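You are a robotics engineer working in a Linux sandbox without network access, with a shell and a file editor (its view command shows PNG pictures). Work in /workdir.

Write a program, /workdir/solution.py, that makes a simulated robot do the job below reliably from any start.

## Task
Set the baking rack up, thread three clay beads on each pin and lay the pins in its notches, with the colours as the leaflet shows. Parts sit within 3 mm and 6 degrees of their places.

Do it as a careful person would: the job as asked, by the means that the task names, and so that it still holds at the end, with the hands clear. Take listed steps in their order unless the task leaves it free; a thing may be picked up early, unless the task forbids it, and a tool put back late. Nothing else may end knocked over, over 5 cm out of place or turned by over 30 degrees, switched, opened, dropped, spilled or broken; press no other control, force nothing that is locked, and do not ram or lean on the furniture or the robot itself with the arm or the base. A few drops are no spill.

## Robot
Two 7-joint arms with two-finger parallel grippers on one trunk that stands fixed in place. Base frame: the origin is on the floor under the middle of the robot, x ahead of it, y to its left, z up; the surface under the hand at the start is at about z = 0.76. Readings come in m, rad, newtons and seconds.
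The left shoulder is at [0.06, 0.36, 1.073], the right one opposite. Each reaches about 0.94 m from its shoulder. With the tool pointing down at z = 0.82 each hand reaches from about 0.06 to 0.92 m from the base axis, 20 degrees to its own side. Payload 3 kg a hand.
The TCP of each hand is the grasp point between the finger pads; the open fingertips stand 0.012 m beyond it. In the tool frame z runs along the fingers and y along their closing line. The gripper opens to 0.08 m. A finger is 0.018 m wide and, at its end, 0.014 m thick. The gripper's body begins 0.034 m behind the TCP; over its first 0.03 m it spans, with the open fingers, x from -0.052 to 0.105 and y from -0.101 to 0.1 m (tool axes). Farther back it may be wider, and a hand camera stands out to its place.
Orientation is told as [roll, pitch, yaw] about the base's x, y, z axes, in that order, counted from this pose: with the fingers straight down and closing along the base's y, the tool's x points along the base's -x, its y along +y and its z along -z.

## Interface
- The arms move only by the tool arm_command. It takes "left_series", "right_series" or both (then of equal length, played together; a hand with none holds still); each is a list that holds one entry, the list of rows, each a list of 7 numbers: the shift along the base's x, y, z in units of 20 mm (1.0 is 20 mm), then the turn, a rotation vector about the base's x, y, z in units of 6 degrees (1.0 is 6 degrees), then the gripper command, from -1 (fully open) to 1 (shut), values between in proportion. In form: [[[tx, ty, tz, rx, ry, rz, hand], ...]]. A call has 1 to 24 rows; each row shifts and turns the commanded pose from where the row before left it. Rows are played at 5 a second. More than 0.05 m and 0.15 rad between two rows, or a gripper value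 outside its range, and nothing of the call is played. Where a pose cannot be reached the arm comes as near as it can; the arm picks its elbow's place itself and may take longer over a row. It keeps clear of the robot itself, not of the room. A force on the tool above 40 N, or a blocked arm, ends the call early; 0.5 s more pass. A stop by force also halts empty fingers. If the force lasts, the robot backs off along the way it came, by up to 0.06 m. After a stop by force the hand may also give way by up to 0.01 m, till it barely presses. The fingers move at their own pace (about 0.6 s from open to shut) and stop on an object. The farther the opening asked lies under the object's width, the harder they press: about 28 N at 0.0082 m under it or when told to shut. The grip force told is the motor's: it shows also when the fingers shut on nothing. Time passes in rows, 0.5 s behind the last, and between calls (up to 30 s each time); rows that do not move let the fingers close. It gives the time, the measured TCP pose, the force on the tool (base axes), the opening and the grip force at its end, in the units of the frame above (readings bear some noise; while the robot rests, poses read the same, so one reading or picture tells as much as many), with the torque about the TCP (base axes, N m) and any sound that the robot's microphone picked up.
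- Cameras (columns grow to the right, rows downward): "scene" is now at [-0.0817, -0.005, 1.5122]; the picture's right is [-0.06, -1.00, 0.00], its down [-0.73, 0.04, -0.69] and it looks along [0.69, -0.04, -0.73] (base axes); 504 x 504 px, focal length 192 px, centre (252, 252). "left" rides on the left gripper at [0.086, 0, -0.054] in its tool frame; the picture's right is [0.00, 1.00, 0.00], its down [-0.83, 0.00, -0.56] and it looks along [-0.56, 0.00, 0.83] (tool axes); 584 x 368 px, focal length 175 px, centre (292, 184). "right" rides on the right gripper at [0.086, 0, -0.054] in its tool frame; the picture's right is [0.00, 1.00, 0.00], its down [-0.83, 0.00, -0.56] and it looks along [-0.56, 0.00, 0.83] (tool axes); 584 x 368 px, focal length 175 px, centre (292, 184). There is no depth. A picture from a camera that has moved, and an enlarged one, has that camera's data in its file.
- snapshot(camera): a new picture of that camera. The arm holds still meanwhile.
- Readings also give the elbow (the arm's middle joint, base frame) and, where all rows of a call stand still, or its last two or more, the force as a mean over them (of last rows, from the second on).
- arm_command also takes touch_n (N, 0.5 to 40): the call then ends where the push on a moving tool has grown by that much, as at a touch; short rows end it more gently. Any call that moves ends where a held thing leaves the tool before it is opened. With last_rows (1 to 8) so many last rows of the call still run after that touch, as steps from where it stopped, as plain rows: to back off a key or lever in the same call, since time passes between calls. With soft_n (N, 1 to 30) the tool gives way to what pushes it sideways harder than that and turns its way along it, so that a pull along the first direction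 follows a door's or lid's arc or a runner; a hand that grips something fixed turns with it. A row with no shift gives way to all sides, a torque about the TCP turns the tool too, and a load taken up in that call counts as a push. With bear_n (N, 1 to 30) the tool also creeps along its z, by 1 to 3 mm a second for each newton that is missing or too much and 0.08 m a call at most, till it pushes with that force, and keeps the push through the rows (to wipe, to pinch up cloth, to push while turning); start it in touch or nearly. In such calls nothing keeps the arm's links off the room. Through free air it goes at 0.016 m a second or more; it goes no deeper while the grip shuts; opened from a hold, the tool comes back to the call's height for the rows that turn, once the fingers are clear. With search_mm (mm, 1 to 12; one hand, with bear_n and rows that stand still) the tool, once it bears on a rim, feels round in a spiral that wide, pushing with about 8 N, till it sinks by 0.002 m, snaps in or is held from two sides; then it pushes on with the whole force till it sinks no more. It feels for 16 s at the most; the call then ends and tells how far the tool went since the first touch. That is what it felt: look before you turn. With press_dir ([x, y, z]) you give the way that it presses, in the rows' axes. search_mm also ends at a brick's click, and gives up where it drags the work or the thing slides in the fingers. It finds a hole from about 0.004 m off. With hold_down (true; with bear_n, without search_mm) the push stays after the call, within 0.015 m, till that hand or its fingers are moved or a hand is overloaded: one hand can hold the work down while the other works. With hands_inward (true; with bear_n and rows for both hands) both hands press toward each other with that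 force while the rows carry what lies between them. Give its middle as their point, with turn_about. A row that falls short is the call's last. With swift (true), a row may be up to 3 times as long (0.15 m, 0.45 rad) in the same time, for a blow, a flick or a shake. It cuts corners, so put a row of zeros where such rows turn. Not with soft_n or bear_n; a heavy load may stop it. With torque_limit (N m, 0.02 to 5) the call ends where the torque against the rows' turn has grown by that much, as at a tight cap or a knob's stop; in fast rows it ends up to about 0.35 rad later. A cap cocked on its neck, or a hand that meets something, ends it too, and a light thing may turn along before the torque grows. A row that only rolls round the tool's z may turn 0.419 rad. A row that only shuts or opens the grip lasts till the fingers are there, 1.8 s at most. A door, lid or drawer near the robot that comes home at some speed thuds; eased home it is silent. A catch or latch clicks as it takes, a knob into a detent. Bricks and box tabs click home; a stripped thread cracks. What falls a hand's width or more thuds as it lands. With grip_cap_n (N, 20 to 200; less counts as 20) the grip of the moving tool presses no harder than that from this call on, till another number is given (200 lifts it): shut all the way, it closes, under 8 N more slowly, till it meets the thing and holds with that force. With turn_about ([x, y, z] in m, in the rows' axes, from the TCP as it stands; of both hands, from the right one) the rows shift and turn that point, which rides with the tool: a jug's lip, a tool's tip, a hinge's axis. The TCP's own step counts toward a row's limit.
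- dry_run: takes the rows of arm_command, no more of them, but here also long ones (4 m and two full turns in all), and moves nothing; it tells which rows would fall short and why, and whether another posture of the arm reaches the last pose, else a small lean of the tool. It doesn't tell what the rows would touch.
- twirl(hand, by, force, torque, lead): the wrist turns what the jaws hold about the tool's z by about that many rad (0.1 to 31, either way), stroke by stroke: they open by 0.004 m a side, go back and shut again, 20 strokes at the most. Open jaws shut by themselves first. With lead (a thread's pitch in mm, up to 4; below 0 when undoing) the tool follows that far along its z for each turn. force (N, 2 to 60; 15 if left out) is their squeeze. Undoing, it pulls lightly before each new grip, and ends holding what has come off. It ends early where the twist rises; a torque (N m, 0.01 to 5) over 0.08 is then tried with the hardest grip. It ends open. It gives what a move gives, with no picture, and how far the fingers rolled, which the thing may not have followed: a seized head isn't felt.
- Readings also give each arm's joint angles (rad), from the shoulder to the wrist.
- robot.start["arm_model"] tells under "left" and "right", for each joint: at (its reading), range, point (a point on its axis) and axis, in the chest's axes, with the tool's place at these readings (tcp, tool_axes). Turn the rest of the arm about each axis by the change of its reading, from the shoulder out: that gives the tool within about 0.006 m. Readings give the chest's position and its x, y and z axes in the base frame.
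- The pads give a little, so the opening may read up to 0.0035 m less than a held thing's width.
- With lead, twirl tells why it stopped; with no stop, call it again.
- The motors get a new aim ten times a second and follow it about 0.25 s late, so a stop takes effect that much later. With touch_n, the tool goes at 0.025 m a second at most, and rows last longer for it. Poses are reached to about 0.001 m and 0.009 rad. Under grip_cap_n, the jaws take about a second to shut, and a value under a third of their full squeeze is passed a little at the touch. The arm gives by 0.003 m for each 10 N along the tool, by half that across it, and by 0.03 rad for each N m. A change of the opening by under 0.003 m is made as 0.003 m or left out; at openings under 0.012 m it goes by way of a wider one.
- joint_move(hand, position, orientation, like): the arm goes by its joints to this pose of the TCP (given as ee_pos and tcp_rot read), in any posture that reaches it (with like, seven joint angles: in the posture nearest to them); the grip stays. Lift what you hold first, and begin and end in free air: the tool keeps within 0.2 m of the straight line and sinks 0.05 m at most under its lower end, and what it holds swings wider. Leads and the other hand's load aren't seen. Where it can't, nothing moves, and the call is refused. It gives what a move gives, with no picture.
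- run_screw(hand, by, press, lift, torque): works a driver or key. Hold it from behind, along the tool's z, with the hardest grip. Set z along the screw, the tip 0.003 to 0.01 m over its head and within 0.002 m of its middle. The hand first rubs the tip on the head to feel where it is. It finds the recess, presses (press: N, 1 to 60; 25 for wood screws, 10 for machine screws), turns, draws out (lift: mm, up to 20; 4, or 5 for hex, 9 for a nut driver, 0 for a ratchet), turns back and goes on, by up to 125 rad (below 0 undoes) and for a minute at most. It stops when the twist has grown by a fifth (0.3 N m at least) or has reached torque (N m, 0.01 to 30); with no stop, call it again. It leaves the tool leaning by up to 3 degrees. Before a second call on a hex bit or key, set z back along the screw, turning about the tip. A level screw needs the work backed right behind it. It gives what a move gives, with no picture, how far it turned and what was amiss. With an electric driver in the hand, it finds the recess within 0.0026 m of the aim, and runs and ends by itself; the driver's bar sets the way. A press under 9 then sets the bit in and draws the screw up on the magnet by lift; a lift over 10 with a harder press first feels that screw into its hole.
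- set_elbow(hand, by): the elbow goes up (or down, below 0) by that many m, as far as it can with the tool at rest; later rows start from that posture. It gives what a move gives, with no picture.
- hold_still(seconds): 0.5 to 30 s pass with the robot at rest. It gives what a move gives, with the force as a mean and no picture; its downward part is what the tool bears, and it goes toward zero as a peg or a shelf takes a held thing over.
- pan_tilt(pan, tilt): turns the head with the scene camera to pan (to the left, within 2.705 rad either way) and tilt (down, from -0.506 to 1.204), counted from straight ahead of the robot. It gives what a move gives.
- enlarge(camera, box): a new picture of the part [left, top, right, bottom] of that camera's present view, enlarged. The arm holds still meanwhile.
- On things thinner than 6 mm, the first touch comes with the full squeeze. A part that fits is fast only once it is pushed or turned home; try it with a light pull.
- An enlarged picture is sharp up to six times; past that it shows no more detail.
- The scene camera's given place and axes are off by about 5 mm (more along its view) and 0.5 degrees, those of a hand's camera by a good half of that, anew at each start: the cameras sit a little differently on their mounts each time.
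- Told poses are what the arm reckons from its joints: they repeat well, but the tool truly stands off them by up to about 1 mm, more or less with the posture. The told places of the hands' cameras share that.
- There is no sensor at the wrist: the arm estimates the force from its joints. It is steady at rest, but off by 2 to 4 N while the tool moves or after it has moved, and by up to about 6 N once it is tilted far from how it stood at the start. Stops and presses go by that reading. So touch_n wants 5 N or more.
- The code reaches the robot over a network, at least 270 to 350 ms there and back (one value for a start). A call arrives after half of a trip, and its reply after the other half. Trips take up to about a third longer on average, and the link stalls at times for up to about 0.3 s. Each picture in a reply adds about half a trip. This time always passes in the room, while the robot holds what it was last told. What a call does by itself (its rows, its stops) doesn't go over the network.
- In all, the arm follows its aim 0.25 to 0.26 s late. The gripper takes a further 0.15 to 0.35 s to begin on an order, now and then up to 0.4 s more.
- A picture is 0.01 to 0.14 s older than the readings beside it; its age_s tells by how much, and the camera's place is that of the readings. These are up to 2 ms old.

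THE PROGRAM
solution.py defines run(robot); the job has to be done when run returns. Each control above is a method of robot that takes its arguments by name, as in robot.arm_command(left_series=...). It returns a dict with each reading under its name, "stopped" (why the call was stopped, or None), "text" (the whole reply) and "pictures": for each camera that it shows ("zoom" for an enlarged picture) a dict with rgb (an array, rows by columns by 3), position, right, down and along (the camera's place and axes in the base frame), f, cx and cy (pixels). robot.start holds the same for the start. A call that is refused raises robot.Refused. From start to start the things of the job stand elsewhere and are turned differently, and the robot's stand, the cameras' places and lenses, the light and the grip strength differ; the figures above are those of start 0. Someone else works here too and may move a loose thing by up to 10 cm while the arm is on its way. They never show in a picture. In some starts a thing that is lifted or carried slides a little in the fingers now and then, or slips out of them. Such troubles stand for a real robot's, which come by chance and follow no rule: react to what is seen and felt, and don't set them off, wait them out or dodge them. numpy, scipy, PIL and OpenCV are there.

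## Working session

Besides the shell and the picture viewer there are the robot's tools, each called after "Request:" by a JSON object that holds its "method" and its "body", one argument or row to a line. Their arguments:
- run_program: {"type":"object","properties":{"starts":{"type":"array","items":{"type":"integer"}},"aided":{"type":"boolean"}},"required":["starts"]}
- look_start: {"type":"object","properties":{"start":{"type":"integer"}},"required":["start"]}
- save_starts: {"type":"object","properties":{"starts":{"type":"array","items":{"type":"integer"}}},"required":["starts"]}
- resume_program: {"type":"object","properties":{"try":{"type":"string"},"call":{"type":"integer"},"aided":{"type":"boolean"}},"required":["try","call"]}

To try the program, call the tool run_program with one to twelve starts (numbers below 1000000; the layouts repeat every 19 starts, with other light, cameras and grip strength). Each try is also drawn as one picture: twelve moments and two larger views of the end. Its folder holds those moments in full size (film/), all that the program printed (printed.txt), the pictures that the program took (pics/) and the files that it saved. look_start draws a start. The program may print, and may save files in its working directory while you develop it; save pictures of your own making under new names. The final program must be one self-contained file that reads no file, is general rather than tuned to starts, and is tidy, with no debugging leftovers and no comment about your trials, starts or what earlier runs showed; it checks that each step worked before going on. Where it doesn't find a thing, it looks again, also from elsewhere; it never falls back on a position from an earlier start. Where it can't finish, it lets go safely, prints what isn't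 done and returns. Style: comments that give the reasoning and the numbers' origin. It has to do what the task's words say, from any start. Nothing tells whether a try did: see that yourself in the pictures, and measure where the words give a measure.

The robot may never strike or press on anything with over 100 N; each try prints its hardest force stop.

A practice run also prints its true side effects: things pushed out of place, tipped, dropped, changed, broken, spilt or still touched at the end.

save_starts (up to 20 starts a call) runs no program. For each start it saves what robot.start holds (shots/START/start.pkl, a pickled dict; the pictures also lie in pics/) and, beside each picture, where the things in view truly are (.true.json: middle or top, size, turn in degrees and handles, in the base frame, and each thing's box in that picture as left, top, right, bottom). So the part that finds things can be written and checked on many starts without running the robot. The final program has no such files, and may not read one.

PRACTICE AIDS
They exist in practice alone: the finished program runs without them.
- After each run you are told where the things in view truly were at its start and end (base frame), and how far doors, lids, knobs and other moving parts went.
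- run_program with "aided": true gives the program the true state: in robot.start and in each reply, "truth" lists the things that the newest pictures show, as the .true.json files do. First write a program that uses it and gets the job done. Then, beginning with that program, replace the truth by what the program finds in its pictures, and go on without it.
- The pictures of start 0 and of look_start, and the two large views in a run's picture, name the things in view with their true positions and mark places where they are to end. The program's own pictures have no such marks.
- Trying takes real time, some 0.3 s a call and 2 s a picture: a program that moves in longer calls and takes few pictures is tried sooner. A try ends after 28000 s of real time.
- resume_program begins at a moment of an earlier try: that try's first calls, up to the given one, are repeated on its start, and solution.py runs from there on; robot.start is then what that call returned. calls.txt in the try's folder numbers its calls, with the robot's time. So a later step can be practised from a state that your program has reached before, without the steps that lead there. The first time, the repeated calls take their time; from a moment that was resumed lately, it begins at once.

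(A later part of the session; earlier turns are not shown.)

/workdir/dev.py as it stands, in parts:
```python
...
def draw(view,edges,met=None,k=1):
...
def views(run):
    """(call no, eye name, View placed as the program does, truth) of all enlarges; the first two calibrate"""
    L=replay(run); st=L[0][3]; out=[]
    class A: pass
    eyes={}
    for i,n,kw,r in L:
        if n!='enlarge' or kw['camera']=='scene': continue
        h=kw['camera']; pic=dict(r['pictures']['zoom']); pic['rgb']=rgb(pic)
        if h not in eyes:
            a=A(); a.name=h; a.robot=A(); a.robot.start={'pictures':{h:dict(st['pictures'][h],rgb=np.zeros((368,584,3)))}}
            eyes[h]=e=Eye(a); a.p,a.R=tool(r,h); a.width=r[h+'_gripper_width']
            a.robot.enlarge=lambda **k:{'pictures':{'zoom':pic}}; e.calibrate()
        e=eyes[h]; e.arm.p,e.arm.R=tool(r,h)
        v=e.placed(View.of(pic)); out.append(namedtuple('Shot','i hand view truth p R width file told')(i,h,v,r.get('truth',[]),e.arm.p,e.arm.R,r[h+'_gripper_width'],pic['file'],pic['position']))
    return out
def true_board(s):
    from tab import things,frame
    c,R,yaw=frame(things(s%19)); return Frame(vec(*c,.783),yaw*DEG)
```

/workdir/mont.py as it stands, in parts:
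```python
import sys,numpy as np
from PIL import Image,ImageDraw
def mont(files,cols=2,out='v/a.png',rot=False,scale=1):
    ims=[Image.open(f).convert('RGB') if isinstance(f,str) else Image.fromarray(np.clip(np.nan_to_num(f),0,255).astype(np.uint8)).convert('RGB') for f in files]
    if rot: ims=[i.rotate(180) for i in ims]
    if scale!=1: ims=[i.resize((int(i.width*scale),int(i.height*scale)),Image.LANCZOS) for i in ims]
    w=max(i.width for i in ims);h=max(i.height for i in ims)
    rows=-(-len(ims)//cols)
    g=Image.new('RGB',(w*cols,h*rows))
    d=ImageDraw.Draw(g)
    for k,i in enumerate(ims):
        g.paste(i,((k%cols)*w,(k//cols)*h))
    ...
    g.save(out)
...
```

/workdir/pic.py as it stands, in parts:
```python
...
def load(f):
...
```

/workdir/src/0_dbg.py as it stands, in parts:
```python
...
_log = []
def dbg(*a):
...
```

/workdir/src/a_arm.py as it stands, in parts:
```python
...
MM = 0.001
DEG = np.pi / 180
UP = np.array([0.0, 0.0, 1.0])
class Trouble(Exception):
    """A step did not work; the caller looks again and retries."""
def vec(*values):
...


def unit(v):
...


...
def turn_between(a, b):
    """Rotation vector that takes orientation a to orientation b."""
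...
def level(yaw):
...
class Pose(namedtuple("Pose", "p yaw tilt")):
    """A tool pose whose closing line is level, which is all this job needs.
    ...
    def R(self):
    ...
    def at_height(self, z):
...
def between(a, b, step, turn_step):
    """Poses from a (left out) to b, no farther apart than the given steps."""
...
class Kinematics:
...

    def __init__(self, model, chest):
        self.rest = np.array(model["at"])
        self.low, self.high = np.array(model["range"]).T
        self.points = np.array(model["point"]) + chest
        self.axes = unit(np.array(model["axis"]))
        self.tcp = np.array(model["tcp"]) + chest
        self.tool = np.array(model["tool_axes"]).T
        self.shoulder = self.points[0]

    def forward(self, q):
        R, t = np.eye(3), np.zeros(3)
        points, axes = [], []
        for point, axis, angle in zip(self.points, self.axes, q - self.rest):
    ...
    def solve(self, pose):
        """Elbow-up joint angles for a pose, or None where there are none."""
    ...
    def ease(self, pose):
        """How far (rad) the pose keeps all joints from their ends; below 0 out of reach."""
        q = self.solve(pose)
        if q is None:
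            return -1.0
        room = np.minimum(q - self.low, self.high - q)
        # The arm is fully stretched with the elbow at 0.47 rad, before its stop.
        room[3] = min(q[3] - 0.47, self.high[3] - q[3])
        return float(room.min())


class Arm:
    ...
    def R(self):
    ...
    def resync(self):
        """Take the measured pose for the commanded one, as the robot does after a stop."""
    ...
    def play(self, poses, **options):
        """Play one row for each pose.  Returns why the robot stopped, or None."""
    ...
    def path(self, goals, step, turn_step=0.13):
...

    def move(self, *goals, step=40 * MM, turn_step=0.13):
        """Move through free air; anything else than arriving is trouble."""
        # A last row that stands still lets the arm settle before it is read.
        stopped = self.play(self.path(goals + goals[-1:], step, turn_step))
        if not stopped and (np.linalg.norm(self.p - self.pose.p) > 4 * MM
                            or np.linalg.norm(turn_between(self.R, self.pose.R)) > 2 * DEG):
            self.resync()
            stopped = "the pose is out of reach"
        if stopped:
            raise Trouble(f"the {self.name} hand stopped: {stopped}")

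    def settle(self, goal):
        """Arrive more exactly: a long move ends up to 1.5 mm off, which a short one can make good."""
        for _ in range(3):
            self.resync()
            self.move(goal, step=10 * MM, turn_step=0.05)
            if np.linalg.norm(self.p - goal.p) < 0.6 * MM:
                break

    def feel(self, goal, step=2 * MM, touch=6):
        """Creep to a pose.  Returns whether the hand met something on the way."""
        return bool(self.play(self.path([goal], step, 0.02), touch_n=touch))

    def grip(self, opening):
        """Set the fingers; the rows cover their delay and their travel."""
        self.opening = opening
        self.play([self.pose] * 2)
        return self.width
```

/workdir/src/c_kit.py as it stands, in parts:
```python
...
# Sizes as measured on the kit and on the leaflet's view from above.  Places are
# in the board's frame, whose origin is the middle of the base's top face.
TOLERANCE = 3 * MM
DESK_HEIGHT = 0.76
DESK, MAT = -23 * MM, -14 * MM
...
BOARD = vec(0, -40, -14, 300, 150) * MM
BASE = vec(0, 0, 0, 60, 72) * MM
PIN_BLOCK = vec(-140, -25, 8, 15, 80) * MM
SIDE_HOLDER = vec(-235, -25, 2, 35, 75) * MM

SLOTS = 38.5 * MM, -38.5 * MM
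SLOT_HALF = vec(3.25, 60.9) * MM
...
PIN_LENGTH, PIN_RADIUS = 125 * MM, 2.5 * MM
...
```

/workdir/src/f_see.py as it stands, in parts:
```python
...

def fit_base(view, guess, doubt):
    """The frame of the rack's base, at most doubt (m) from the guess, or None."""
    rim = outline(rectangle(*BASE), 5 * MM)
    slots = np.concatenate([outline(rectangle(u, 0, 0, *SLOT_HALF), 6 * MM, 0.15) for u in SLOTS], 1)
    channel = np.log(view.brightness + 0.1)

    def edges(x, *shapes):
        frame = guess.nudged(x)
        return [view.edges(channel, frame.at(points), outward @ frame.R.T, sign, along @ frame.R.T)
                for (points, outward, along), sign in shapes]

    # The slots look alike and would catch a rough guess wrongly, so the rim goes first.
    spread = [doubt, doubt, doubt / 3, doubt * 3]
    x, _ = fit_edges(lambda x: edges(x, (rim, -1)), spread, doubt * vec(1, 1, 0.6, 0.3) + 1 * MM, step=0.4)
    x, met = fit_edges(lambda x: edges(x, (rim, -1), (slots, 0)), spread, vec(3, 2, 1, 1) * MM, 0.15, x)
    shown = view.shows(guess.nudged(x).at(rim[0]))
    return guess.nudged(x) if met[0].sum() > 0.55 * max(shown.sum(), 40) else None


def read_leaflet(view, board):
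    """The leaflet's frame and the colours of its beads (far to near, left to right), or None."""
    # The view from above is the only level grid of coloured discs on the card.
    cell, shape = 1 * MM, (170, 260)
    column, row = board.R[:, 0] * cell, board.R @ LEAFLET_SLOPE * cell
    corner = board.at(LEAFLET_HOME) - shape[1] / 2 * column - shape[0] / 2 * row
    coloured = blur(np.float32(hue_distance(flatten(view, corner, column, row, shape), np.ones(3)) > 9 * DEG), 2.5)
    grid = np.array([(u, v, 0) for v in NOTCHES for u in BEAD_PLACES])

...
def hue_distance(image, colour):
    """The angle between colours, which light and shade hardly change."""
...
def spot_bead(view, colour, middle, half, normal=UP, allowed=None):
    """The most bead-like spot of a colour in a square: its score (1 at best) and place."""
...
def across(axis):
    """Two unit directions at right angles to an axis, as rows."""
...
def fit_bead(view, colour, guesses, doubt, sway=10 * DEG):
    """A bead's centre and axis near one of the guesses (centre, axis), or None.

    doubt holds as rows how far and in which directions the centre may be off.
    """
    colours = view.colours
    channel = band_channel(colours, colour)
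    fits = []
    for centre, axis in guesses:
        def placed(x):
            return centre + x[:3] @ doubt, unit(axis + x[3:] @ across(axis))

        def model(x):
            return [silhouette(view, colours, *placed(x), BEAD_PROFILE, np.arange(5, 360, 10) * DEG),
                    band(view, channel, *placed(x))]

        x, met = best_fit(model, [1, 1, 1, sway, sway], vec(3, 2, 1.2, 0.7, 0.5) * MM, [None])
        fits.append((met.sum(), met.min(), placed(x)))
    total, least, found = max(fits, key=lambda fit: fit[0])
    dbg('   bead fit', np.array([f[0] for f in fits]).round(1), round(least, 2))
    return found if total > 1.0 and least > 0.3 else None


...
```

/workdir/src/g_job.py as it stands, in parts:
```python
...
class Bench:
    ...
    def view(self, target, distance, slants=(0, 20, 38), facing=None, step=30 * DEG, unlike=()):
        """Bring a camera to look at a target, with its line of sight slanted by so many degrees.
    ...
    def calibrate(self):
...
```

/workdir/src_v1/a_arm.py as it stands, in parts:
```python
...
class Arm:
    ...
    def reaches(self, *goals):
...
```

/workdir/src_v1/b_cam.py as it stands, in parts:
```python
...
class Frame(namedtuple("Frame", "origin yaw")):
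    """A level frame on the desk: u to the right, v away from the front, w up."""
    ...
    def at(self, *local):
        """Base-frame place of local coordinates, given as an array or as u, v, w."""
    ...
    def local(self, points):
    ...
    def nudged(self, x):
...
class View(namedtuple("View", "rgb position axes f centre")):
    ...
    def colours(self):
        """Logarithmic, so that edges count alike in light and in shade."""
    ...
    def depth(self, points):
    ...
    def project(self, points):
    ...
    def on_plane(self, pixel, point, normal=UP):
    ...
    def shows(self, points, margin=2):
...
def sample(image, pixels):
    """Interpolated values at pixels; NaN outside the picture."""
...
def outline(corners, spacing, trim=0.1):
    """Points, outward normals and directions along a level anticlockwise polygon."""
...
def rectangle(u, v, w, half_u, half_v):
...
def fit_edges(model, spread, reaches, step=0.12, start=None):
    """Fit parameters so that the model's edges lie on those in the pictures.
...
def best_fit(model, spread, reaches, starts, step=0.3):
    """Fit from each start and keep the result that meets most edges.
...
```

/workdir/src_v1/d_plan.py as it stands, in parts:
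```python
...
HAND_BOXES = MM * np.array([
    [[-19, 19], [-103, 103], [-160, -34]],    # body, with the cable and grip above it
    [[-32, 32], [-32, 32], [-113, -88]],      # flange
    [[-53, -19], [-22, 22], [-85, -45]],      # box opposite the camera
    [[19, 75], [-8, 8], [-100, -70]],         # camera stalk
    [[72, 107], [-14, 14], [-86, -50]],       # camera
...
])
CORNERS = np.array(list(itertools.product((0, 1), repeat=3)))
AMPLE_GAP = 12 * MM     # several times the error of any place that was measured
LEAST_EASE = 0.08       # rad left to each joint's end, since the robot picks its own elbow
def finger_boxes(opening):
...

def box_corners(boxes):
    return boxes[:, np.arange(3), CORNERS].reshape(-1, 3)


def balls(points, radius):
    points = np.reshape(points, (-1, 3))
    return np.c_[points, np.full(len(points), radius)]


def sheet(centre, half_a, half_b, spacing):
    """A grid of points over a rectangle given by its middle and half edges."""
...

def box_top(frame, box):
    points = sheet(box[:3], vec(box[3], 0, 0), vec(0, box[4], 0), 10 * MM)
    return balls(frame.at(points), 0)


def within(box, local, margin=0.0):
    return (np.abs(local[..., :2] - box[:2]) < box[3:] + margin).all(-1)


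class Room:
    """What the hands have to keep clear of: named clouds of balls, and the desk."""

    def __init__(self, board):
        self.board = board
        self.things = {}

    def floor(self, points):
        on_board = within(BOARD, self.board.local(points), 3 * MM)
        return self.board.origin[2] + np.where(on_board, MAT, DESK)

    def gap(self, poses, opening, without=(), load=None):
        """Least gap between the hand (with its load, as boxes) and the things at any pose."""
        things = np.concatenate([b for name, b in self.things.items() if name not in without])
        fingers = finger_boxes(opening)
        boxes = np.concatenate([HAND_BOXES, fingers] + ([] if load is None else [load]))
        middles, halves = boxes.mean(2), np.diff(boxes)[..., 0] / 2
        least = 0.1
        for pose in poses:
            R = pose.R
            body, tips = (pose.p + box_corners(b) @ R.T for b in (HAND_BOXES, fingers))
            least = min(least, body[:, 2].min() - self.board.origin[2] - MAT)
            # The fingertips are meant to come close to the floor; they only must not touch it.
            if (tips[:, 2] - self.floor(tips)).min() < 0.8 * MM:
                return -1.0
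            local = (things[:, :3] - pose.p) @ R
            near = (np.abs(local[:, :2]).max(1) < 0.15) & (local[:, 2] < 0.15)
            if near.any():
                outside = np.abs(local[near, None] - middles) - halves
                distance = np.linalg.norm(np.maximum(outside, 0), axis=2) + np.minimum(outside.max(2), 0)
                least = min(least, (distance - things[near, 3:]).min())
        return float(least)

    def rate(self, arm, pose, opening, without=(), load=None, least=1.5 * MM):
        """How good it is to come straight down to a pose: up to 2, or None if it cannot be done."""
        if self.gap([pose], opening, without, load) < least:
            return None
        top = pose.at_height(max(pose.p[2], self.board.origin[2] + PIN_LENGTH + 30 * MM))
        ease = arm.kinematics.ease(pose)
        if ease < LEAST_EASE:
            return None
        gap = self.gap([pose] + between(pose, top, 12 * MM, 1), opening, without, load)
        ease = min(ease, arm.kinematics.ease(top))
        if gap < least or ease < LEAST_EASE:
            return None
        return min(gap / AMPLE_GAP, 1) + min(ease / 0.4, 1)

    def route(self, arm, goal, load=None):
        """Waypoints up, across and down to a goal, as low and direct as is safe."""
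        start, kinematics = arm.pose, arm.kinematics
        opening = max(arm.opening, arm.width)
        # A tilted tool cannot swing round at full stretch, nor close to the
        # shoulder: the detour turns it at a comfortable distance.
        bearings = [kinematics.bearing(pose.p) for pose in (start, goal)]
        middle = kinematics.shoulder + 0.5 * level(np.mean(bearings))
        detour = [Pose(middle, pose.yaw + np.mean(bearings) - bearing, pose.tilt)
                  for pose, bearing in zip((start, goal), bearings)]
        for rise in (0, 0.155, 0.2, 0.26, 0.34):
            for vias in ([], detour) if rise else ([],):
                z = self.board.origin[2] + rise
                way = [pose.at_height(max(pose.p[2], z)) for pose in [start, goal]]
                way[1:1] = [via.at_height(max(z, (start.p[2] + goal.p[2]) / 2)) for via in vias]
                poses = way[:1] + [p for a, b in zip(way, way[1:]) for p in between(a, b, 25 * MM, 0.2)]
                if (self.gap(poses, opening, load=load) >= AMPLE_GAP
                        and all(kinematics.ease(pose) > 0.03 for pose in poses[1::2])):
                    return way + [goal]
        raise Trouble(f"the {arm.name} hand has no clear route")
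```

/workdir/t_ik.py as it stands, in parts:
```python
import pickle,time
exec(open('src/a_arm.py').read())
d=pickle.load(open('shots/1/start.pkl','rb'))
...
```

View /workdir/v/a.png

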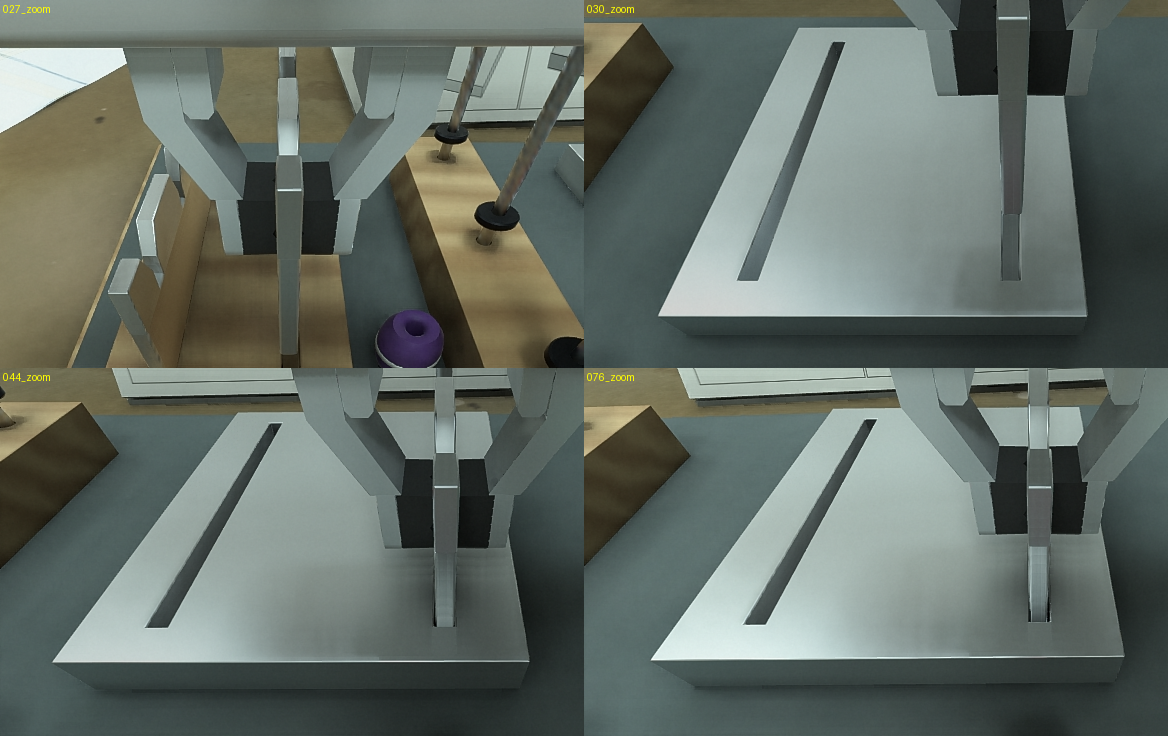

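```bash
cd /workdir; cat > t1.py <<'E'
from dev import *
import dev
log=pickle.load(open('runs/020_start3/log.pkl','rb'))
last=None
for i,(n,kw,r) in enumerate(log):
    for t in r.get('truth',[]):
        if t['name']=='baking rack base':
            k=(t['centre'],t['yaw'])
            if k!=last: print(i,k); last=k
print([t for n,kw,r in log for t in r.get('truth',[]) if t['name']=='bead board'][:1])
print({t['name'] for n,kw,r in log for t in r.get('truth',[])})
S=views('runs/019_start0'); B=true_board(0)
ims=[]
for s in S[2:11]:
    pts=[s.view.project(B.at(outline(rectangle(*b),6*MM)[0])) for b in (BOARD,PIN_BLOCK,SIDE_HOLDER,BASE)]
    ims.append(draw(s.view,pts))
mont([ims[k] for k in (0,1,7,8)],2)
E
python3 t1.py | head -50
```

```text
0 ([0.721, 0.0, 0.776], -135.0)
57 ([0.717, -0.003, 0.776], -138.0)
[{'name': 'bead board', 'centre': [0.693, 0.028, 0.775], 'size': [0.6, 0.3, 0.031], 'yaw': -135.0, 'tilt': 0, 'foot_top_z': [0.76, 0.791]}]
{'clay bead', 'baking rack base', 'notched rack side', 'bead pin', 'bead board', 'bead rack leaflet'}
```

View /workdir/v/a.png

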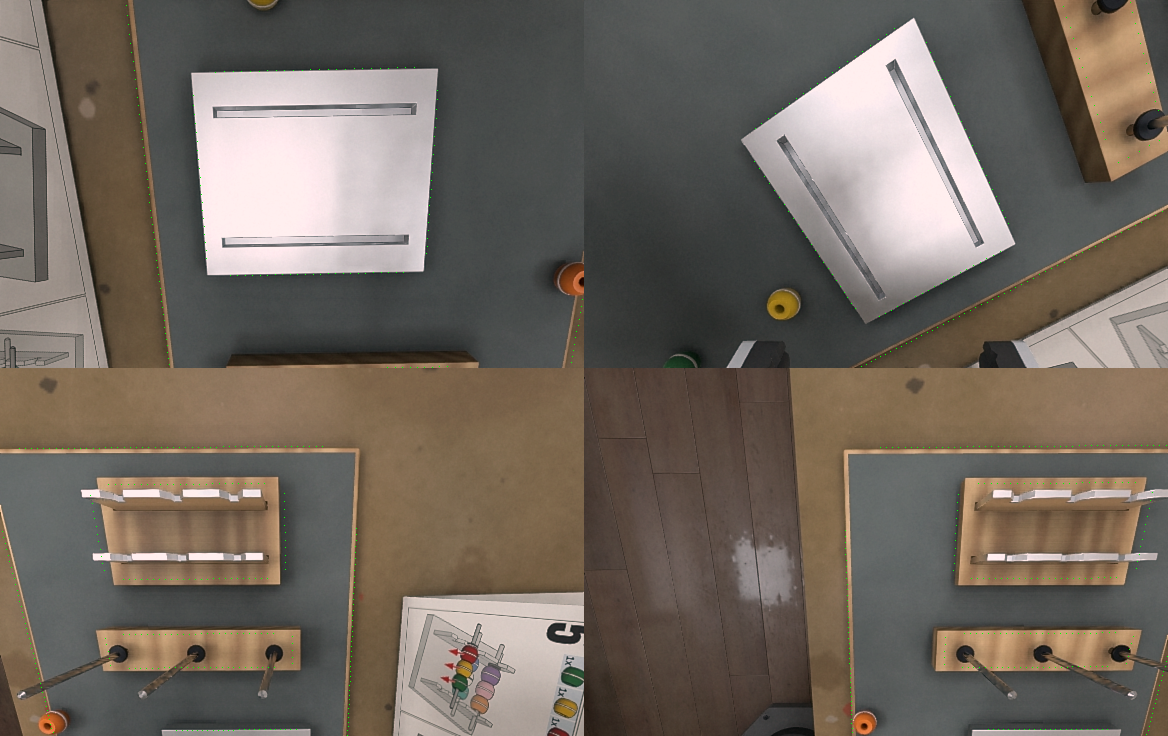

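```bash
cd /workdir; cat > t1.py <<'E'
from dev import *
import dev
def box_outline(box,camera):
    points,outward,along=outline(rectangle(*box),6*MM,0.12)
    points[((camera-points)*outward).sum(1)>0,2]=MAT
    return points,outward,along
for run,st in (('runs/019_start0',0),('runs/019_start2',2),('runs/019_start3',3),('runs/019_start5',5)):
    S=views(run); B=true_board(st)
    vs=[s.view for s in S[5:11]]
    ch=[v.colours@np.float32([1,0,-1]) for v in vs]
    def model(x):
        F=B.nudged(x); out=[]
        for v,c in zip(vs,ch):
            cam=F.local(v.position)
            for box,sg in ((PIN_BLOCK+x[4:9],-1),(SIDE_HOLDER+x[9:14],-1),(BOARD+vec(0,0,0,x[14],x[15])-vec(0,0,0,3,3)*MM,1)):
                p,o,a=box_outline(box if sg<0 else box,cam) if sg<0 else outline(rectangle(*box),8*MM,0.02)
                if sg<0:
                    p,o,a=outline(rectangle(*box),1,0.12); 
                    c4=rectangle(*box); sh=np.linspace(.12,.88,12)[:,None,None]
                    al=np.roll(c4,-1,0)-c4; p=(c4+sh*al).reshape(-1,3); a=np.tile(unit(al),(12,1)); o=np.cross(a,UP)
                    p[((cam-p)*o).sum(1)>0,2]=MAT
                else:
                    c4=rectangle(*box); sh=np.linspace(.02,.98,30)[:,None,None]
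                    al=np.roll(c4,-1,0)-c4; p=(c4+sh*al).reshape(-1,3); a=np.tile(unit(al),(30,1)); o=np.cross(a,UP)
                P=F.at(p); out.append(v.edges(c,P,o@F.R.T,sg*v.shows(P)+0,a@F.R.T))
        return out
    x,met=fit_edges(model,[.3*MM,.3*MM,.3*MM,.002]+[2*MM]*12,vec(6,5,3,2,1,1)*MM,0.15)
    print((x/MM).round(1),[round(m.mean(),2) for m in met[-3:]])
E
python3 t1.py | head -50
```

```text
[-0.2 -0.3 -0.1 -0.1  0.2  0.   0.6  3.1 -0.   0.1  0.3 -2.5  5.2 -4.7 -1.2 -1.6] [np.float64(0.46), np.float64(0.96), np.float64(0.26)]
[ 1.3 -0.6  0.2 -1.7 -0.7 -0.   2.3  3.   0.  -1.5 -1.9  0.7  3.4 -1.9 -1.6 -1.8] [np.float64(0.27), np.float64(0.1), np.float64(0.3)]
[-0.6 -0.4 -0.   0.  -0.2  0.   1.6  2.9 -0.  -0.4  0.5 -2.6  5.8 -4.6 -1.2 -1.7] [np.float64(0.46), np.float64(0.9), np.float64(0.38)]
[-0.9 -0.2 -0.  -0.6  0.5  1.6  2.3  3.   1.7 -1.  -0.1 -1.9  4.5 -4.1 -2.7 -1.1] [np.float64(0.56), np.float64(0.73), np.float64(0.38)]
```

```bash
cd /workdir; rm -rf src_v2; cp -r src src_v2; python3 - <<'E'
import re
def sub(f,a,b):
    s=open(f).read(); assert s.count(a)==1,(f,a,s.count(a)); open(f,'w').write(s.replace(a,b))
sub('src/c_kit.py','''PIN_BLOCK = vec(-140, -25, 8, 15, 80) * MM
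SIDE_HOLDER = vec(-235, -25, 2, 35, 75) * MM
''','''PIN_BLOCK = vec(-140, -25, 8, 18, 80) * MM
SIDE_HOLDER = vec(-235, -25, 0, 40, 70) * MM
BOARD_RIM = 4.4 * MM                # bare wood round the mat
''')
sub('src/c_kit.py',"are\n# in the board's frame, whose origin is the middle of the base's top face.","are\n# in the board's frame, whose origin is the middle of the base's top face as the\n# kit is laid out.  The base itself is loose and has a frame of its own.")
s=open('src/f_see.py').read()
a=s.index('def fit_base'); b=s.index('def read_leaflet')
s=s[:a]+'''def fit_frame(view, channel, guess, shapes, reaches):
    """Fit a level frame by outlines in it, each with the sign of its edge.

    Returns the frame and, for each outline, the share of its points in view that were met.
    """
    def model(x):
        frame = guess.nudged(x)
        return [view.edges(channel, frame.at(points), outward @ frame.R.T, sign, along @ frame.R.T)
                for (points, outward, along), sign in shapes]

    x, met = fit_edges(model, reaches[0] * vec(1, 1, 0.3, 3), reaches, 0.15)
    frame = guess.nudged(x)
    shown = [view.shows(frame.at(points)).sum() for (points, _, _), _ in shapes]
    return frame, np.array([m.sum() / max(n, len(m) / 3) for m, n in zip(met, shown)])


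def around(frame, reach, spacing):
    """Frames on a grid round one, out to a reach."""
    steps = np.arange(-int(reach / spacing), int(reach / spacing) + 1) * spacing
    return [Frame(frame.at(u, v, 0), frame.yaw) for u in steps for v in steps]


def fit_board(view, guess, doubt):
    """The board's frame from its wooden parts against the mat, or None."""
    def block(box):
        points, outward, along = outline(rectangle(*box), 6 * MM)
        # Where the camera sees the block's flank, the wood ends down on the mat.
        points[((guess.local(view.position) - points) * outward).sum(1) > 0, 2] = MAT
        return (points, outward, along), -1

    warmth = view.colours @ np.float32([1, 0, -1])
    shapes = [block(PIN_BLOCK), block(SIDE_HOLDER),
              (outline(rectangle(*BOARD[:3], *BOARD[3:] - BOARD_RIM), 8 * MM, 0.02), 1)]
    fits = [fit_frame(view, warmth, start, shapes, vec(12, 12, 8, 4, 2, 1.5) * MM) for start in around(guess, doubt, 15 * MM)]
    frame, met = max(fits, key=lambda fit: fit[1].sum())
    dbg('   board fit', met.round(2))
    return frame if met.min() > 0.4 and met.mean() > 0.6 else None


def fit_base(view, guess, doubt=0.0):
    """The frame of the rack's base, up to doubt and 4 mm more from the guess; or None."""
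    rim = outline(rectangle(*BASE), 5 * MM)
    slots = np.concatenate([outline(rectangle(u, 0, 0, *SLOT_HALF), 6 * MM, 0.15) for u in SLOTS], 1)
    channel = np.log(view.brightness + 0.1)
    # The slots look alike and would catch a rough guess wrongly, so the rim goes first.
    starts = [guess] + [fit_frame(view, channel, start, [(rim, -1)], vec(20, 20, 12, 7, 4) * MM)[0]
                        for start in around(guess, doubt, 25 * MM) if doubt]
    # The base is bare metal, which may mirror the dark hand: close up, edges of either sign count.
    fits = [fit_frame(view, channel, start, [(rim, 0), (slots, 0)], vec(4, 3, 2, 1, 1) * MM) for start in starts]
    frame, met = max(fits, key=lambda fit: fit[1] @ (1, 0.5))
    dbg('   base fit', met.round(2))
    return frame if met[0] > 0.45 and met @ (1, 0.5) > 0.6 else None


'''+s[b:]
open('src/f_see.py','w').write(s)
E
cat > t1.py <<'E'
from dev import *
import dev
dev._quiet=True
rng=np.random.default_rng(0)
for run,st in (('runs/019_start0',0),('runs/019_start2',2),('runs/019_start3',3),('runs/019_start5',5),('runs/017_start1',1)):
    S=views(run); B=true_board(st)
    print(run)
    for s in S[9:11]:
        G=B.nudged(np.r_[rng.uniform(-.025,.025,2),rng.uniform(-.004,.004),rng.uniform(-.06,.06)])
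        t=time.time(); F=fit_board(s.view,G,30*MM); 
        print(' board',s.i,dev._log[-1],F and ((B.local(F.at(-.17,0,0))+vec(.17,0,0))/MM).round(1),F and round((F.yaw-B.yaw)/DEG,2),round(time.time()-t,1))
    out=[]
    for s in S[2:]:
        if s.view.shows(B.at(rectangle(*BASE))).sum()>=3 and s.view.f/s.view.depth(B.origin)>1200:
            F=fit_base(s.view,B.nudged(np.r_[rng.uniform(-.002,.002,2),0,rng.uniform(-.01,.01)])); m=dev._log[-1][11:]
            W=fit_base(s.view,B.nudged(np.r_[rng.choice([-1,1],2)*rng.uniform(.008,.03,2),0,0])); w=dev._log[-1][11:]
            print('   ',s.i,m,F and (B.local(F.origin)/MM).round(1),F and round((F.yaw-B.yaw)/DEG,2),'  wrong',w,W and (B.local(W.origin)/MM).round(1))
E
python3 t1.py | head -90
```

```text
runs/019_start0
 board 19    board fit [0.78 0.72 0.73] [ 0.3 -0.3  0.9] -0.31 0.5
 board 21    board fit [0.77 0.96 0.8 ] [ 1.  -0.1  0.3] -0.25 0.5
    5  [1.   0.96] [ 0.1  0.7 -1. ] -0.24   wrong  [0. 0.] None
    7  [1.   0.99] [ 0.3  0.4 -0.9] -0.32   wrong  [0.53 0.85] [  0.1 -22.7  -1.1]
    15  [1.01 0.97] [ 1.   0.2 -0.9] -0.15   wrong  [0.65 0.22] [-23.9   0.6  -1.7]
    17  [0.46 0.35] [-2.1  0.9  0.7] -0.13   wrong  [0.67 0.1 ] [-24.7   0.9   0.4]
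    34  [0.79 0.64] [ 0.6  0.8 -0.6] -0.3   wrong  [0.06 0.02] None
    56  [0.72 0.39] [ 0.3  0.4 -0.6] -0.23   wrong  [0.49 0.12] None
    64  [0.64 0.52] [ 0.2  0.  -1.1] -0.35   wrong  [0.46 0.25] None
    183  [0.59 0.56] [ 0.6 -0.4 -1.2] -0.39   wrong  [0.53 0.02] None
    194  [0.64 0.53] [ 0.5 -0.1 -1.3] -0.25   wrong  [0.46 0.4 ] [-0.5 22.1 -0.1]
    219  [0.66 0.6 ] [ 0.3 -0.1 -1.2] -0.26   wrong  [0.03 0.27] None
    284  [0.69 0.6 ] [ 0.2 -0.2 -1.2] -0.21   wrong  [0.21 0.38] None
    324  [0.82 0.21] [-0.1 -0.2 -0.5] -0.13   wrong  [0.18 0.09] None
    338  [1.01 0.65] [ 1.1  0.4 -0.7] -0.09   wrong  [0.01 0.23] None
    340  [0.99 0.7 ] [ 0.6  0.  -0.3] -0.17   wrong  [0.42 0.53] None
    350  [0.79 0.59] [ 1.1  0.3 -0.4] -0.19   wrong  [0.   0.18] None
    352  [0.79 0.32] [ 0.2  0.1 -1. ] -0.17   wrong  [0.33 0.  ] None
    366  [1.   0.56] [ 0.8 -0.1 -0.7] -0.23   wrong  [0.01 0.1 ] None
    368  [0.99 0.47] [ 0.4  0.3 -0.5] -0.14   wrong  [0.06 0.1 ] None
    378  [0.74 0.82] [ 0.8 -0.1 -0.6] -0.16   wrong  [0.26 0.72] None
    380  [0.78 0.18] [ 0.2  0.4 -0.8] -0.23   wrong  [0.27 0.07] None
    395  [1.   0.48] [ 1.3  0.2 -1.1] -0.24   wrong  [0.25 0.  ] None
    397  [0.99 0.63] [ 0.9 -0.1 -0.6] -0.2   wrong  [0.05 0.03] None
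    407  [0.73 0.79] [ 0.8  0.1 -0.9] -0.15   wrong  [0.28 0.03] None
    409  [0.8  0.09] [ 0.1  0.3 -0.8] -0.19   wrong  [0.03 0.23] None
    423  [1.01 0.55] [ 1.2  0.  -0.7] -0.12   wrong  [0.03 0.  ] None
    425  [0.99 0.52] [ 0.5 -0.5 -0.6] -0.12   wrong  [0.03 0.  ] None
    435  [0.72 0.79] [ 0.9  0.5 -1.6] -0.21   wrong  [0.03 0.  ] None
    437  [0.78 0.4 ] [ 0.3  0.4 -1. ] -0.26   wrong  [0.53 0.  ] None
    451  [1.01 0.49] [ 1.   0.3 -0.9] -0.3   wrong  [0.05 0.  ] None
    453  [0.99 0.59] [ 0.2  0.1 -0.1] -0.24   wrong  [0.37 0.37] None
    470  [1.   0.69] [ 0.9 -0.1 -0.7] -0.17   wrong  [0.38 0.08] None
    472  [0.99 0.64] [ 0.4  0.6 -0.3] -0.27   wrong  [0.04 0.  ] None
    482  [0.76 0.65] [ 0.5 -0.1 -1. ] -0.11   wrong  [0.32 0.53] None
    484  [0.79 0.4 ] [ 0.2  0.3 -1.1] -0.09   wrong  [0.67 0.23] [-20.1   0.3  -1. ]
    498  [1.   0.54] [ 1.2  0.3 -0.3] -0.2   wrong  [0.21 0.21] None
    500  [0.99 0.65] [ 0.4  0.6 -0.3] -0.16   wrong  [0.66 0.21] [10.9  0.7  0.1]
    510  [0.76 0.66] [ 0.7  0.1 -0.6] -0.15   wrong  [0.21 0.2 ] None
    512  [0.79 0.41] [ 0.4 -0.  -0.7] -0.19   wrong  [0.28 0.02] None
runs/019_start2
 board 19    board fit [0.75 0.39 0.96] None None 0.5
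 board 21    board fit [0.68 0.69 0.88] [0.6 2.1 0.5] -0.04 0.5
    5  [1.   0.72] [0.5 1.6 0.9] -0.06   wrong  [0.22 0.26] None
    7  [1.   0.73] [ 0.7  1.1 -0.8] -0.05   wrong  [0.29 0.22] None
    17  [1.   0.67] [0.5 2.2 0.6] 0.01   wrong  [0.22 0.23] None
    33  [0.66 0.42] [ 1.1 -0.2  0.2] 0.03   wrong  [0.12 0.07] None
    52  [0.6  0.24] [ 1.2 -0.  -0.3] -0.03   wrong  [0.28 0.26] None
    61  [0.62 0.51] [ 0.6  0.5 -0.7] 0.06   wrong  [0.04 0.09] None
    78  [0.65 0.59] [0.4 0.3 0.4] 0.02   wrong  [0.09 0.2 ] None
    98  [0.65 0.61] [0.4 0.5 0.2] 0.02   wrong  [0.03 0.22] None
    159  [0.59 0.55] [-0.9  1.3  1.4] -0.29   wrong  [0.05 0.37] None
    189  [0.65 0.54] [0.  1.2 1. ] -0.02   wrong  [0.35 0.39] None
    197  [0.64 0.51] [-0.3  1.2  1. ] 0.02   wrong  [0.26 0.25] None
runs/019_start3
 board 22    board fit [0.8  0.56 0.7 ] [ 0.8 -0.4  0.6] 0.08 0.5
 board 24    board fit [0.77 0.78 0.77] [0.5 0.1 0.4] 0.13 0.5
    5  [1.   0.85] [0.8 0.1 0.3] 0.08   wrong  [0.25 0.27] None
    8  [1. 1.] [ 0.5 -0.7 -0.9] 0.06   wrong  [0.67 0.01] [-20.8  -0.5  -0.3]
    35  [0.76 0.54] [ 0.6 -0.3 -0.8] -0.11   wrong  [0.04 0.16] None
    92  [0.79 0.53] [ 2.1 -0.5 -0.8] 0.22   wrong  [0.18 0.28] None
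    114  [0.38 0.46] None None   wrong  [0.26 0.15] None
    172  [0.58 0.48] [ 2.1 -0.3 -0.4] 0.18   wrong  [0.33 0.04] None
    208  [0.57 0.36] [ 1.6 -0.2 -0.5] 0.21   wrong  [0.36 0.33] None
    349  [0.52 0.47] [ 0.4 -1.5  0.9] 0.17   wrong  [0.34 0.42] None
    437  [0.68 0.53] [ 1.1 -0.3 -0.4] 0.14   wrong  [0.32 0.43] None
    439  [0.63 0.53] [ 1.6 -0.6 -0.5] 0.05   wrong  [0.02 0.48] None
    465  [0.68 0.48] [ 1.2 -0.6 -0.5] 0.17   wrong  [0.32 0.24] None
    502  [0.55 0.18] [-2.8 -0.8 -0.7] 0.15   wrong  [0.5  0.08] None
    511  [0.27 0.29] None None   wrong  [0.14 0.35] None
    522  [0.78 0.6 ] [ 1.4 -0.5 -0.7] 0.25   wrong  [0.07 0.41] None
    539  [0.53 0.37] [ 1.9 -1.  -0.5] 0.13   wrong  [0.08 0.26] None
    546  [0.85 0.49] [ 1.4 -0.4 -1. ] 0.26   wrong  [0.06 0.09] None
    558  [0.35 0.28] None None   wrong  [0.66 0.45] [  1.6 -20.4  -1.2]
runs/019_start5
 board 25    board fit [0.83 0.42 1.  ] [ 1.4 -1.5  0.2] 0.21 0.5
 board 27    board fit [0.77 0.53 0.91] [ 0.9 -0.8 -0.9] 0.2 0.5
    5  [1.   0.93] [-0.7 -1.3 -0.2] 0.11   wrong  [0.22 0.23] None
    7  [1.  0.9] [-0.4 -1.1  0. ] 0.19   wrong  [0.22 0.25] None
    38  [0.78 0.49] [-0.1 -0.6 -0.4] -0.02   wrong  [0.07 0.27] None
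    61  [0.72 0.36] [ 0.3 -0.4 -0.1] 0.19   wrong  [0.35 0.16] None
    69  [0.62 0.54] [-0.1 -0.9  0. ] 0.11   wrong  [0.33 0.22] None
    81  [0.61 0.53] [-0.5 -0.9  0.3] 0.22   wrong  [0.19 0.23] None
    83  [0.63 0.54] [-0.8 -0.1  0.6] 0.1   wrong  [0.11 0.23] None
runs/017_start1
 board 22    board fit [0.88 0.39 0.92] None None 0.5
 board 24    board fit [0.82 0.69 0.89] [ 0.4 -0.7  0.1] 0.07 0.5
    5  [1.   0.93] [ 0.9 -1.3  0.9] 0.06   wrong  [0.23 0.25] None
    7  [1. 1.] [ 0.  -0.4 -0.1] -0.01   wrong  [0.34 0.  ] None
```

```bash
cd /workdir; python3 - <<'E'
def sub(f,a,b):
    s=open(f).read(); assert s.count(a)==1,(f,a,s.count(a)); open(f,'w').write(s.replace(a,b))
def cut(f,a,b,new):
    s=open(f).read(); i=s.index(a); j=s.index(b,i) if b else len(s); open(f,'w').write(s[:i]+new+s[j:])
F='src/f_see.py'
sub(F,'met.min() > 0.4 and met.mean() > 0.6 else None\n\n\ndef fit_base(view, guess, doubt=0.0):\n    """The frame of the rack\'s base, up to doubt and 4 mm more from the guess; or None."""',
 'met.min() > 0.25 and met.mean() > 0.6 else None\n\n\ndef fit_base(view, guess, doubt=25 * MM):\n    """The frame of the rack\'s base, up to about doubt from the guess, or None."""')
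sub(F,' for start in around(guess, doubt, 25 * MM) if doubt]'.strip(),'for start in around(guess, doubt, 25 * MM)]')
sub(F,'int(reach / spacing), int(reach / spacing) + 1)','round(reach / spacing), round(reach / spacing) + 1)')
sub(F,'''        x, met = best_fit(model, [1, 1, 1, sway, sway], vec(3, 2, 1.2, 0.7, 0.5) * MM, [None])
''','''        # From a guess that is a millimetre off, the outline may settle on the band instead.
        starts = [np.r_[shift, 0, 0] for shift in np.r_[np.zeros((1, 3)), np.eye(3), -np.eye(3)]
                  if not 0 < np.linalg.norm(shift @ doubt) < 1 * MM]
        x, met = best_fit(model, [1, 1, 1, sway, sway], vec(2.5, 1.5, 1, 0.7, 0.5) * MM, starts)
''')

F='src/a_arm.py'
sub(F,'''    def __init__(self, model, chest):
        self.rest''','''    def __init__(self, model, chest):
        self.chest = chest
        self.rest''')
sub(F,'''        self.shoulder = self.points[0]
''','''        self.shoulder = self.points[0]
        # Parked, the hand is high up beside its shoulder, out of the other arm's way.
        bearing = 75 * DEG * np.sign(self.shoulder[1])
        self.parked = Pose(self.shoulder + 0.33 * level(bearing) + 0.08 * UP, bearing, 0.0)
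''')
sub(F,'''        self.chest = chest
''','')
sub(F,'''        q = self.solve(pose)
        if q is None:
            return -1.0
''','''        # Hand and camera reach 0.11 m from the tool's axis, and the arms' columns as far from theirs.
        mirror = vec(1, -1, 1)
        columns = np.array([self.shoulder, self.shoulder * mirror, self.parked.p * mirror])
        tool = np.array([pose.p, pose.p - 0.207 * pose.R[:, 2]])
        if np.linalg.norm((tool[:, None] - columns)[..., :2], axis=2).min() < 0.24:
            return -1.0
        q = self.solve(pose)
        if q is None:
            return -1.0
''')
cut(F,'    def move(self','    def settle','''    def move(self, *goals, step=40 * MM, turn_step=0.13):
        """Move through free air; anything else than arriving is trouble."""
        # A last row that stands still lets the arm settle before it is read; a long move may need more.
        for poses in self.path(goals + goals[-1:], step, turn_step), goals[-1:] * 4:
            stopped = self.play(poses)
            if stopped:
                raise Trouble(f"the {self.name} hand stopped: {stopped}")
            if (np.linalg.norm(self.p - self.pose.p) < 3 * MM
                    and np.linalg.norm(turn_between(self.R, self.pose.R)) < 2 * DEG):
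                return
        self.resync()
        raise Trouble(f"the {self.name} hand does not reach its pose")

    def raise_elbow(self):
        """The elbow drifts aside over many moves, while all plans count on its being up."""
        if abs(self.readings[self.name + "_joint angles"][2]) > 0.7:
            dbg('  elbow', self.name, np.round(self.readings[self.name + "_joint angles"], 2), self.p, self.readings['time_s'])
            self.readings.update(self.robot.set_elbow(hand=self.name, by=0.3))
            dbg('     to', self.name, np.round(self.readings[self.name + "_joint angles"], 2), self.p, self.readings['time_s'])
            self.resync()

''')
sub(F,'''    def grip(self, opening):''','''    def search(self):
        """Bear down on a rim and circle until the held part sinks in."""
        self.play([self.pose] * 2, bear_n=8, search_mm=4, press_dir=[0, 0, -1])
        self.resync()

    def grip(self, opening):''')

F='src/d_plan.py'
sub(F,'CORNERS = np.array(list(itertools.product((0, 1), repeat=3)))\n','')
cut(F,'def box_corners','def balls','''def box_points(boxes, spacing):
    """A grid of points through each box."""
    return np.concatenate([np.stack(np.meshgrid(*(np.linspace(a, b, 2 + int((b - a) / spacing)) for a, b in box)),
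                                    -1).reshape(-1, 3) for box in boxes])


# Only the parts of the hand below the wrist can come near the floor.
HAND_POINTS = box_points(HAND_BOXES[:5].clip(-90 * MM), 15 * MM)


''')
cut(F,'def box_top','def within','')
cut(F,'class Room','    def route','''class Room:
    """What the hands have to keep clear of: named clouds of balls, and the floor under them."""

    def __init__(self, board):
        self.board = self.base = board
        self.things = {}
        self.mishaps = []   # the arms and poses at which the present step has gone wrong

    def floor(self, points, margin=3 * MM):
        """The height of the desk, the board or the block at points, or a margin beside them."""
        on_board, on_base = self.board.local(points), self.base.local(points)
        height = DESK
        for box, local in (BOARD, on_board), (PIN_BLOCK, on_board), (SIDE_HOLDER, on_board), (BASE, on_base):
            height = np.where(within(box, local, margin), box[2], height)
        return self.board.origin[2] + height

    def gap(self, poses, opening, without=(), load=None):
        """Least gap between the hand (with its load, as boxes) and the things at any pose."""
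        things = np.concatenate([b for name, b in self.things.items() if name not in without])
        fingers, load = finger_boxes(opening), np.zeros((0, 3, 2)) if load is None else load
        boxes = np.concatenate([HAND_BOXES, fingers, load])
        middles, halves = boxes.mean(2), np.diff(boxes)[..., 0] / 2
        body = np.concatenate([HAND_POINTS] + [box_points([box], 1) for box in load])
        tips = box_points(fingers, 5 * MM)
        least = 20 * MM

        def over_floor(points):
            low = points[points[:, 2] < self.board.origin[2] + PIN_BLOCK[2] + least]
            return (low[:, 2] - self.floor(low)).min(initial=least)

        for pose in poses:
            R = pose.R
            # The fingertips are meant to come close to the floor; they only must not touch it.
            if over_floor(pose.p + tips @ R.T) < 0.8 * MM:
                return -1.0
            least = over_floor(pose.p + body @ R.T).clip(max=least)
            local = (things[:, :3] - pose.p) @ R
            near = (np.abs(local[:, :2]).max(1) < 0.15) & (local[:, 2] < 0.17)
            if near.any():
                outside = np.abs(local[near, None] - middles) - halves
                distance = np.linalg.norm(np.maximum(outside, 0), axis=2) + np.minimum(outside.max(2), 0)
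                least = min(least, (distance - things[near, 3:]).min())
            if least < 0:
                break
        return float(least)

    def rate(self, arm, pose, opening, without=(), load=None, least=1.5 * MM):
        """How good it is to come straight down to a pose: up to 2, or None if it cannot be done."""
        if self.gap([pose], opening, without, load) < least:
            return None
        top = pose.at_height(max(pose.p[2], self.board.origin[2] + PIN_LENGTH + 30 * MM))
        ease = arm.kinematics.ease(pose)
        if ease < LEAST_EASE:
            return None
        gap = self.gap([pose] + between(pose, top, 12 * MM, 1), opening, without, load)
        ease = min(ease, arm.kinematics.ease(top))
        if gap < least or ease < LEAST_EASE:
            return None
        rating = min(gap / AMPLE_GAP, 1) + min(ease / 0.4, 1)
        # What has gone wrong is not tried the same way again while there is another way.
        for failed, where in self.mishaps:
            if failed is arm:
                alike = np.linalg.norm((where.p - pose.p)[:2]) < 40 * MM and abs(where.yaw - pose.yaw) < 25 * DEG
                rating *= 0.6 if alike else 0.93
        return rating

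''')
E
cat > t1.py <<'E'
from dev import *
import dev
dev._quiet=True
for run,st in (('runs/019_start0',0),('runs/019_start2',2),('runs/019_start3',3),('runs/019_start5',5),('runs/017_start1',1)):
    S=views(run); B=true_board(st)
    for s in S[:8]:
        f=read_leaflet(s.view,B)
        if f: C=f[1]; break
    res=[]
    for s in S[11:]:
        v=s.view
        for t in s.truth:
            if t['name']!='clay bead' or t['centre'][2]>.782: continue
            T=vec(*t['centre'])
            if not v.shows(T,90) or v.f/v.depth(T)*.022<70: continue
            seen=np.nanmedian(sample(v.rgb,v.project(sheet(T,*(6.5*MM*across(unit(T-v.position))),1.5*MM).reshape(-1,3))),0)
            col=C.reshape(-1,3)[hue_distance(C.reshape(-1,3),seen).argmin()]
            sc,pl=spot_bead(v,col,T,20*MM,unit(T-v.position))
            pl=v.on_plane(v.project(pl),UP*T[2])
            t0=time.time()
            f=fit_bead(v,col,[(pl,a) for a in [UP]+[level(y) for y in np.arange(0,180,30)*DEG]],np.diag([2,2,.8])*MM)
            sc=np.array(dev._log[-1].split('[')[1].split(']')[0].split(),float)
            res.append('%d:%.1f/%.1f%s e%s'%(s.i,sc[0],sc[1:].max(),'UL'[t['tilt']>45],f and round(np.linalg.norm((f[0]-T)[:2])/MM,1)))
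    print(run,round(time.time()-t0,2),' '.join(res))
E
python3 t1.py | head -90
```

```text
runs/019_start0 0.54 66:1.6/0.7U e1.2 68:1.9/1.0U e0.4 91:0.6/2.0L e0.5 95:0.6/2.0L e0.4 115:1.8/0.8U e0.9 118:2.0/1.0U e1.4 137:1.6/0.7U e0.6 139:1.8/1.0U e0.7 163:0.7/1.5L e1.2 165:0.5/1.7L e0.6 206:1.7/0.8U e0.3 210:1.6/0.7U e0.2 212:2.0/1.0U e0.3 232:0.7/2.0L e0.7 234:0.8/2.0L e0.7 249:0.7/2.0L e0.7 251:0.8/2.0L e0.7 273:1.8/0.7U e0.9 275:2.0/1.1U e0.3 298:1.5/0.7U e0.5 302:1.5/0.7U e0.2 332:1.5/0.7U e0.3 360:1.6/0.7U e0.4 389:1.5/0.7U e0.5 417:1.5/0.6U e0.6 445:1.6/0.7U e1.0 464:1.6/0.6U e0.4 492:1.5/0.6U e0.3
runs/019_start2 0.55 63:1.4/0.9U e0.5 65:1.7/0.9U e1.0 86:0.4/0.5U eNone 88:1.8/0.9U e1.2 90:1.4/0.9U e0.6 110:1.4/0.7U e1.4 115:0.4/0.6U eNone 119:0.2/0.5U eNone 144:1.5/0.7U e0.6 148:1.5/0.6U e0.2 168:1.1/0.7U e3.2 170:1.6/0.8U e0.6 178:1.7/0.8U e0.5 180:1.7/1.0U e1.5 209:1.2/0.8U e2.4 211:1.8/0.9U e2.2 236:0.5/0.5U eNone 240:0.2/0.6U eNone 280:1.4/0.7U e2.4 282:1.4/0.6U e2.4 284:1.5/0.7U e2.2 286:1.5/0.6U e2.3 288:1.5/0.6U e2.3 290:1.5/0.6U e2.4 292:1.5/0.7U e2.2 294:1.5/0.6U e2.3
runs/019_start3 0.58 217:0.3/0.3U eNone 219:0.1/0.3U eNone 242:0.1/0.1U eNone 244:0.2/0.2U eNone 265:0.0/0.1L eNone 268:0.2/0.2L eNone 289:0.3/0.4L eNone 293:0.2/0.6L eNone 313:0.2/0.2L eNone 315:0.3/0.3L eNone 336:0.1/0.2U eNone 338:0.1/0.2U eNone 363:0.1/0.2U eNone 366:0.1/0.4U eNone 388:0.1/0.2L eNone 390:0.3/0.3L eNone 396:0.2/0.1L eNone 398:0.2/0.3L eNone 405:0.2/0.1L eNone 407:0.3/0.3L eNone 428:0.1/0.2U eNone 430:0.1/0.2U eNone
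runs/019_start5 0.52 71:1.6/0.6U e1.2 73:1.9/0.9U e0.9
runs/017_start1 0.55 60:0.8/2.0L e1.1 62:0.5/2.0L e0.3 85:1.9/0.7U e1.0 87:1.9/1.0U e0.9 112:1.4/0.6U e0.5 114:2.0/1.1U e0.7 136:1.5/0.6U e0.5 138:1.9/1.0U e0.5 161:1.7/0.6U e0.4 163:2.0/0.9U e0.5 187:1.5/0.7U e0.5 189:1.9/1.0U e0.5 214:1.4/0.8U e1.1 216:1.9/1.0U e0.3 235:1.7/0.7U e0.6 237:2.0/1.1U e0.4 264:1.5/0.6U e0.8 266:1.8/0.9U e0.4
```

```bash
cd /workdir; python3 - <<'E'
s=open('dev.py').read()
s=s.replace("""        if h not in eyes:
            a=A()""","""        if h not in eyes or not eyes[h].ok:
            a=A()""").replace("e.calibrate()","e.ok=e.calibrate()")
open('dev.py','w').write(s)
E
cat > t2.py <<'E'
from dev import *
S=views('runs/019_start2')
mont([s.file for s in S if s.i in (86,115,119,168,209,236)],3,rot=True,scale=.75)
E
python3 t2.py; sed -i "s/for run,st in (.*/for run,st in (('runs\/019_start3',3),):/" t1.py; python3 t1.py
```

```text
runs/019_start3 0.55 217:0.3/0.3U eNone 219:0.1/0.3U eNone 242:0.1/0.1U eNone 244:0.2/0.2U eNone 265:0.0/0.1L eNone 268:0.2/0.2L eNone 289:0.3/0.4L eNone 293:0.2/0.6L eNone 313:0.2/0.2L eNone 315:0.3/0.3L eNone 336:0.1/0.2U eNone 338:0.1/0.2U eNone 363:0.1/0.2U eNone 366:0.1/0.4U eNone 388:0.1/0.2L eNone 390:0.3/0.3L eNone 396:0.2/0.1L eNone 398:0.2/0.3L eNone 405:0.2/0.1L eNone 407:0.3/0.3L eNone 428:0.1/0.2U eNone 430:0.1/0.2U eNone
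```

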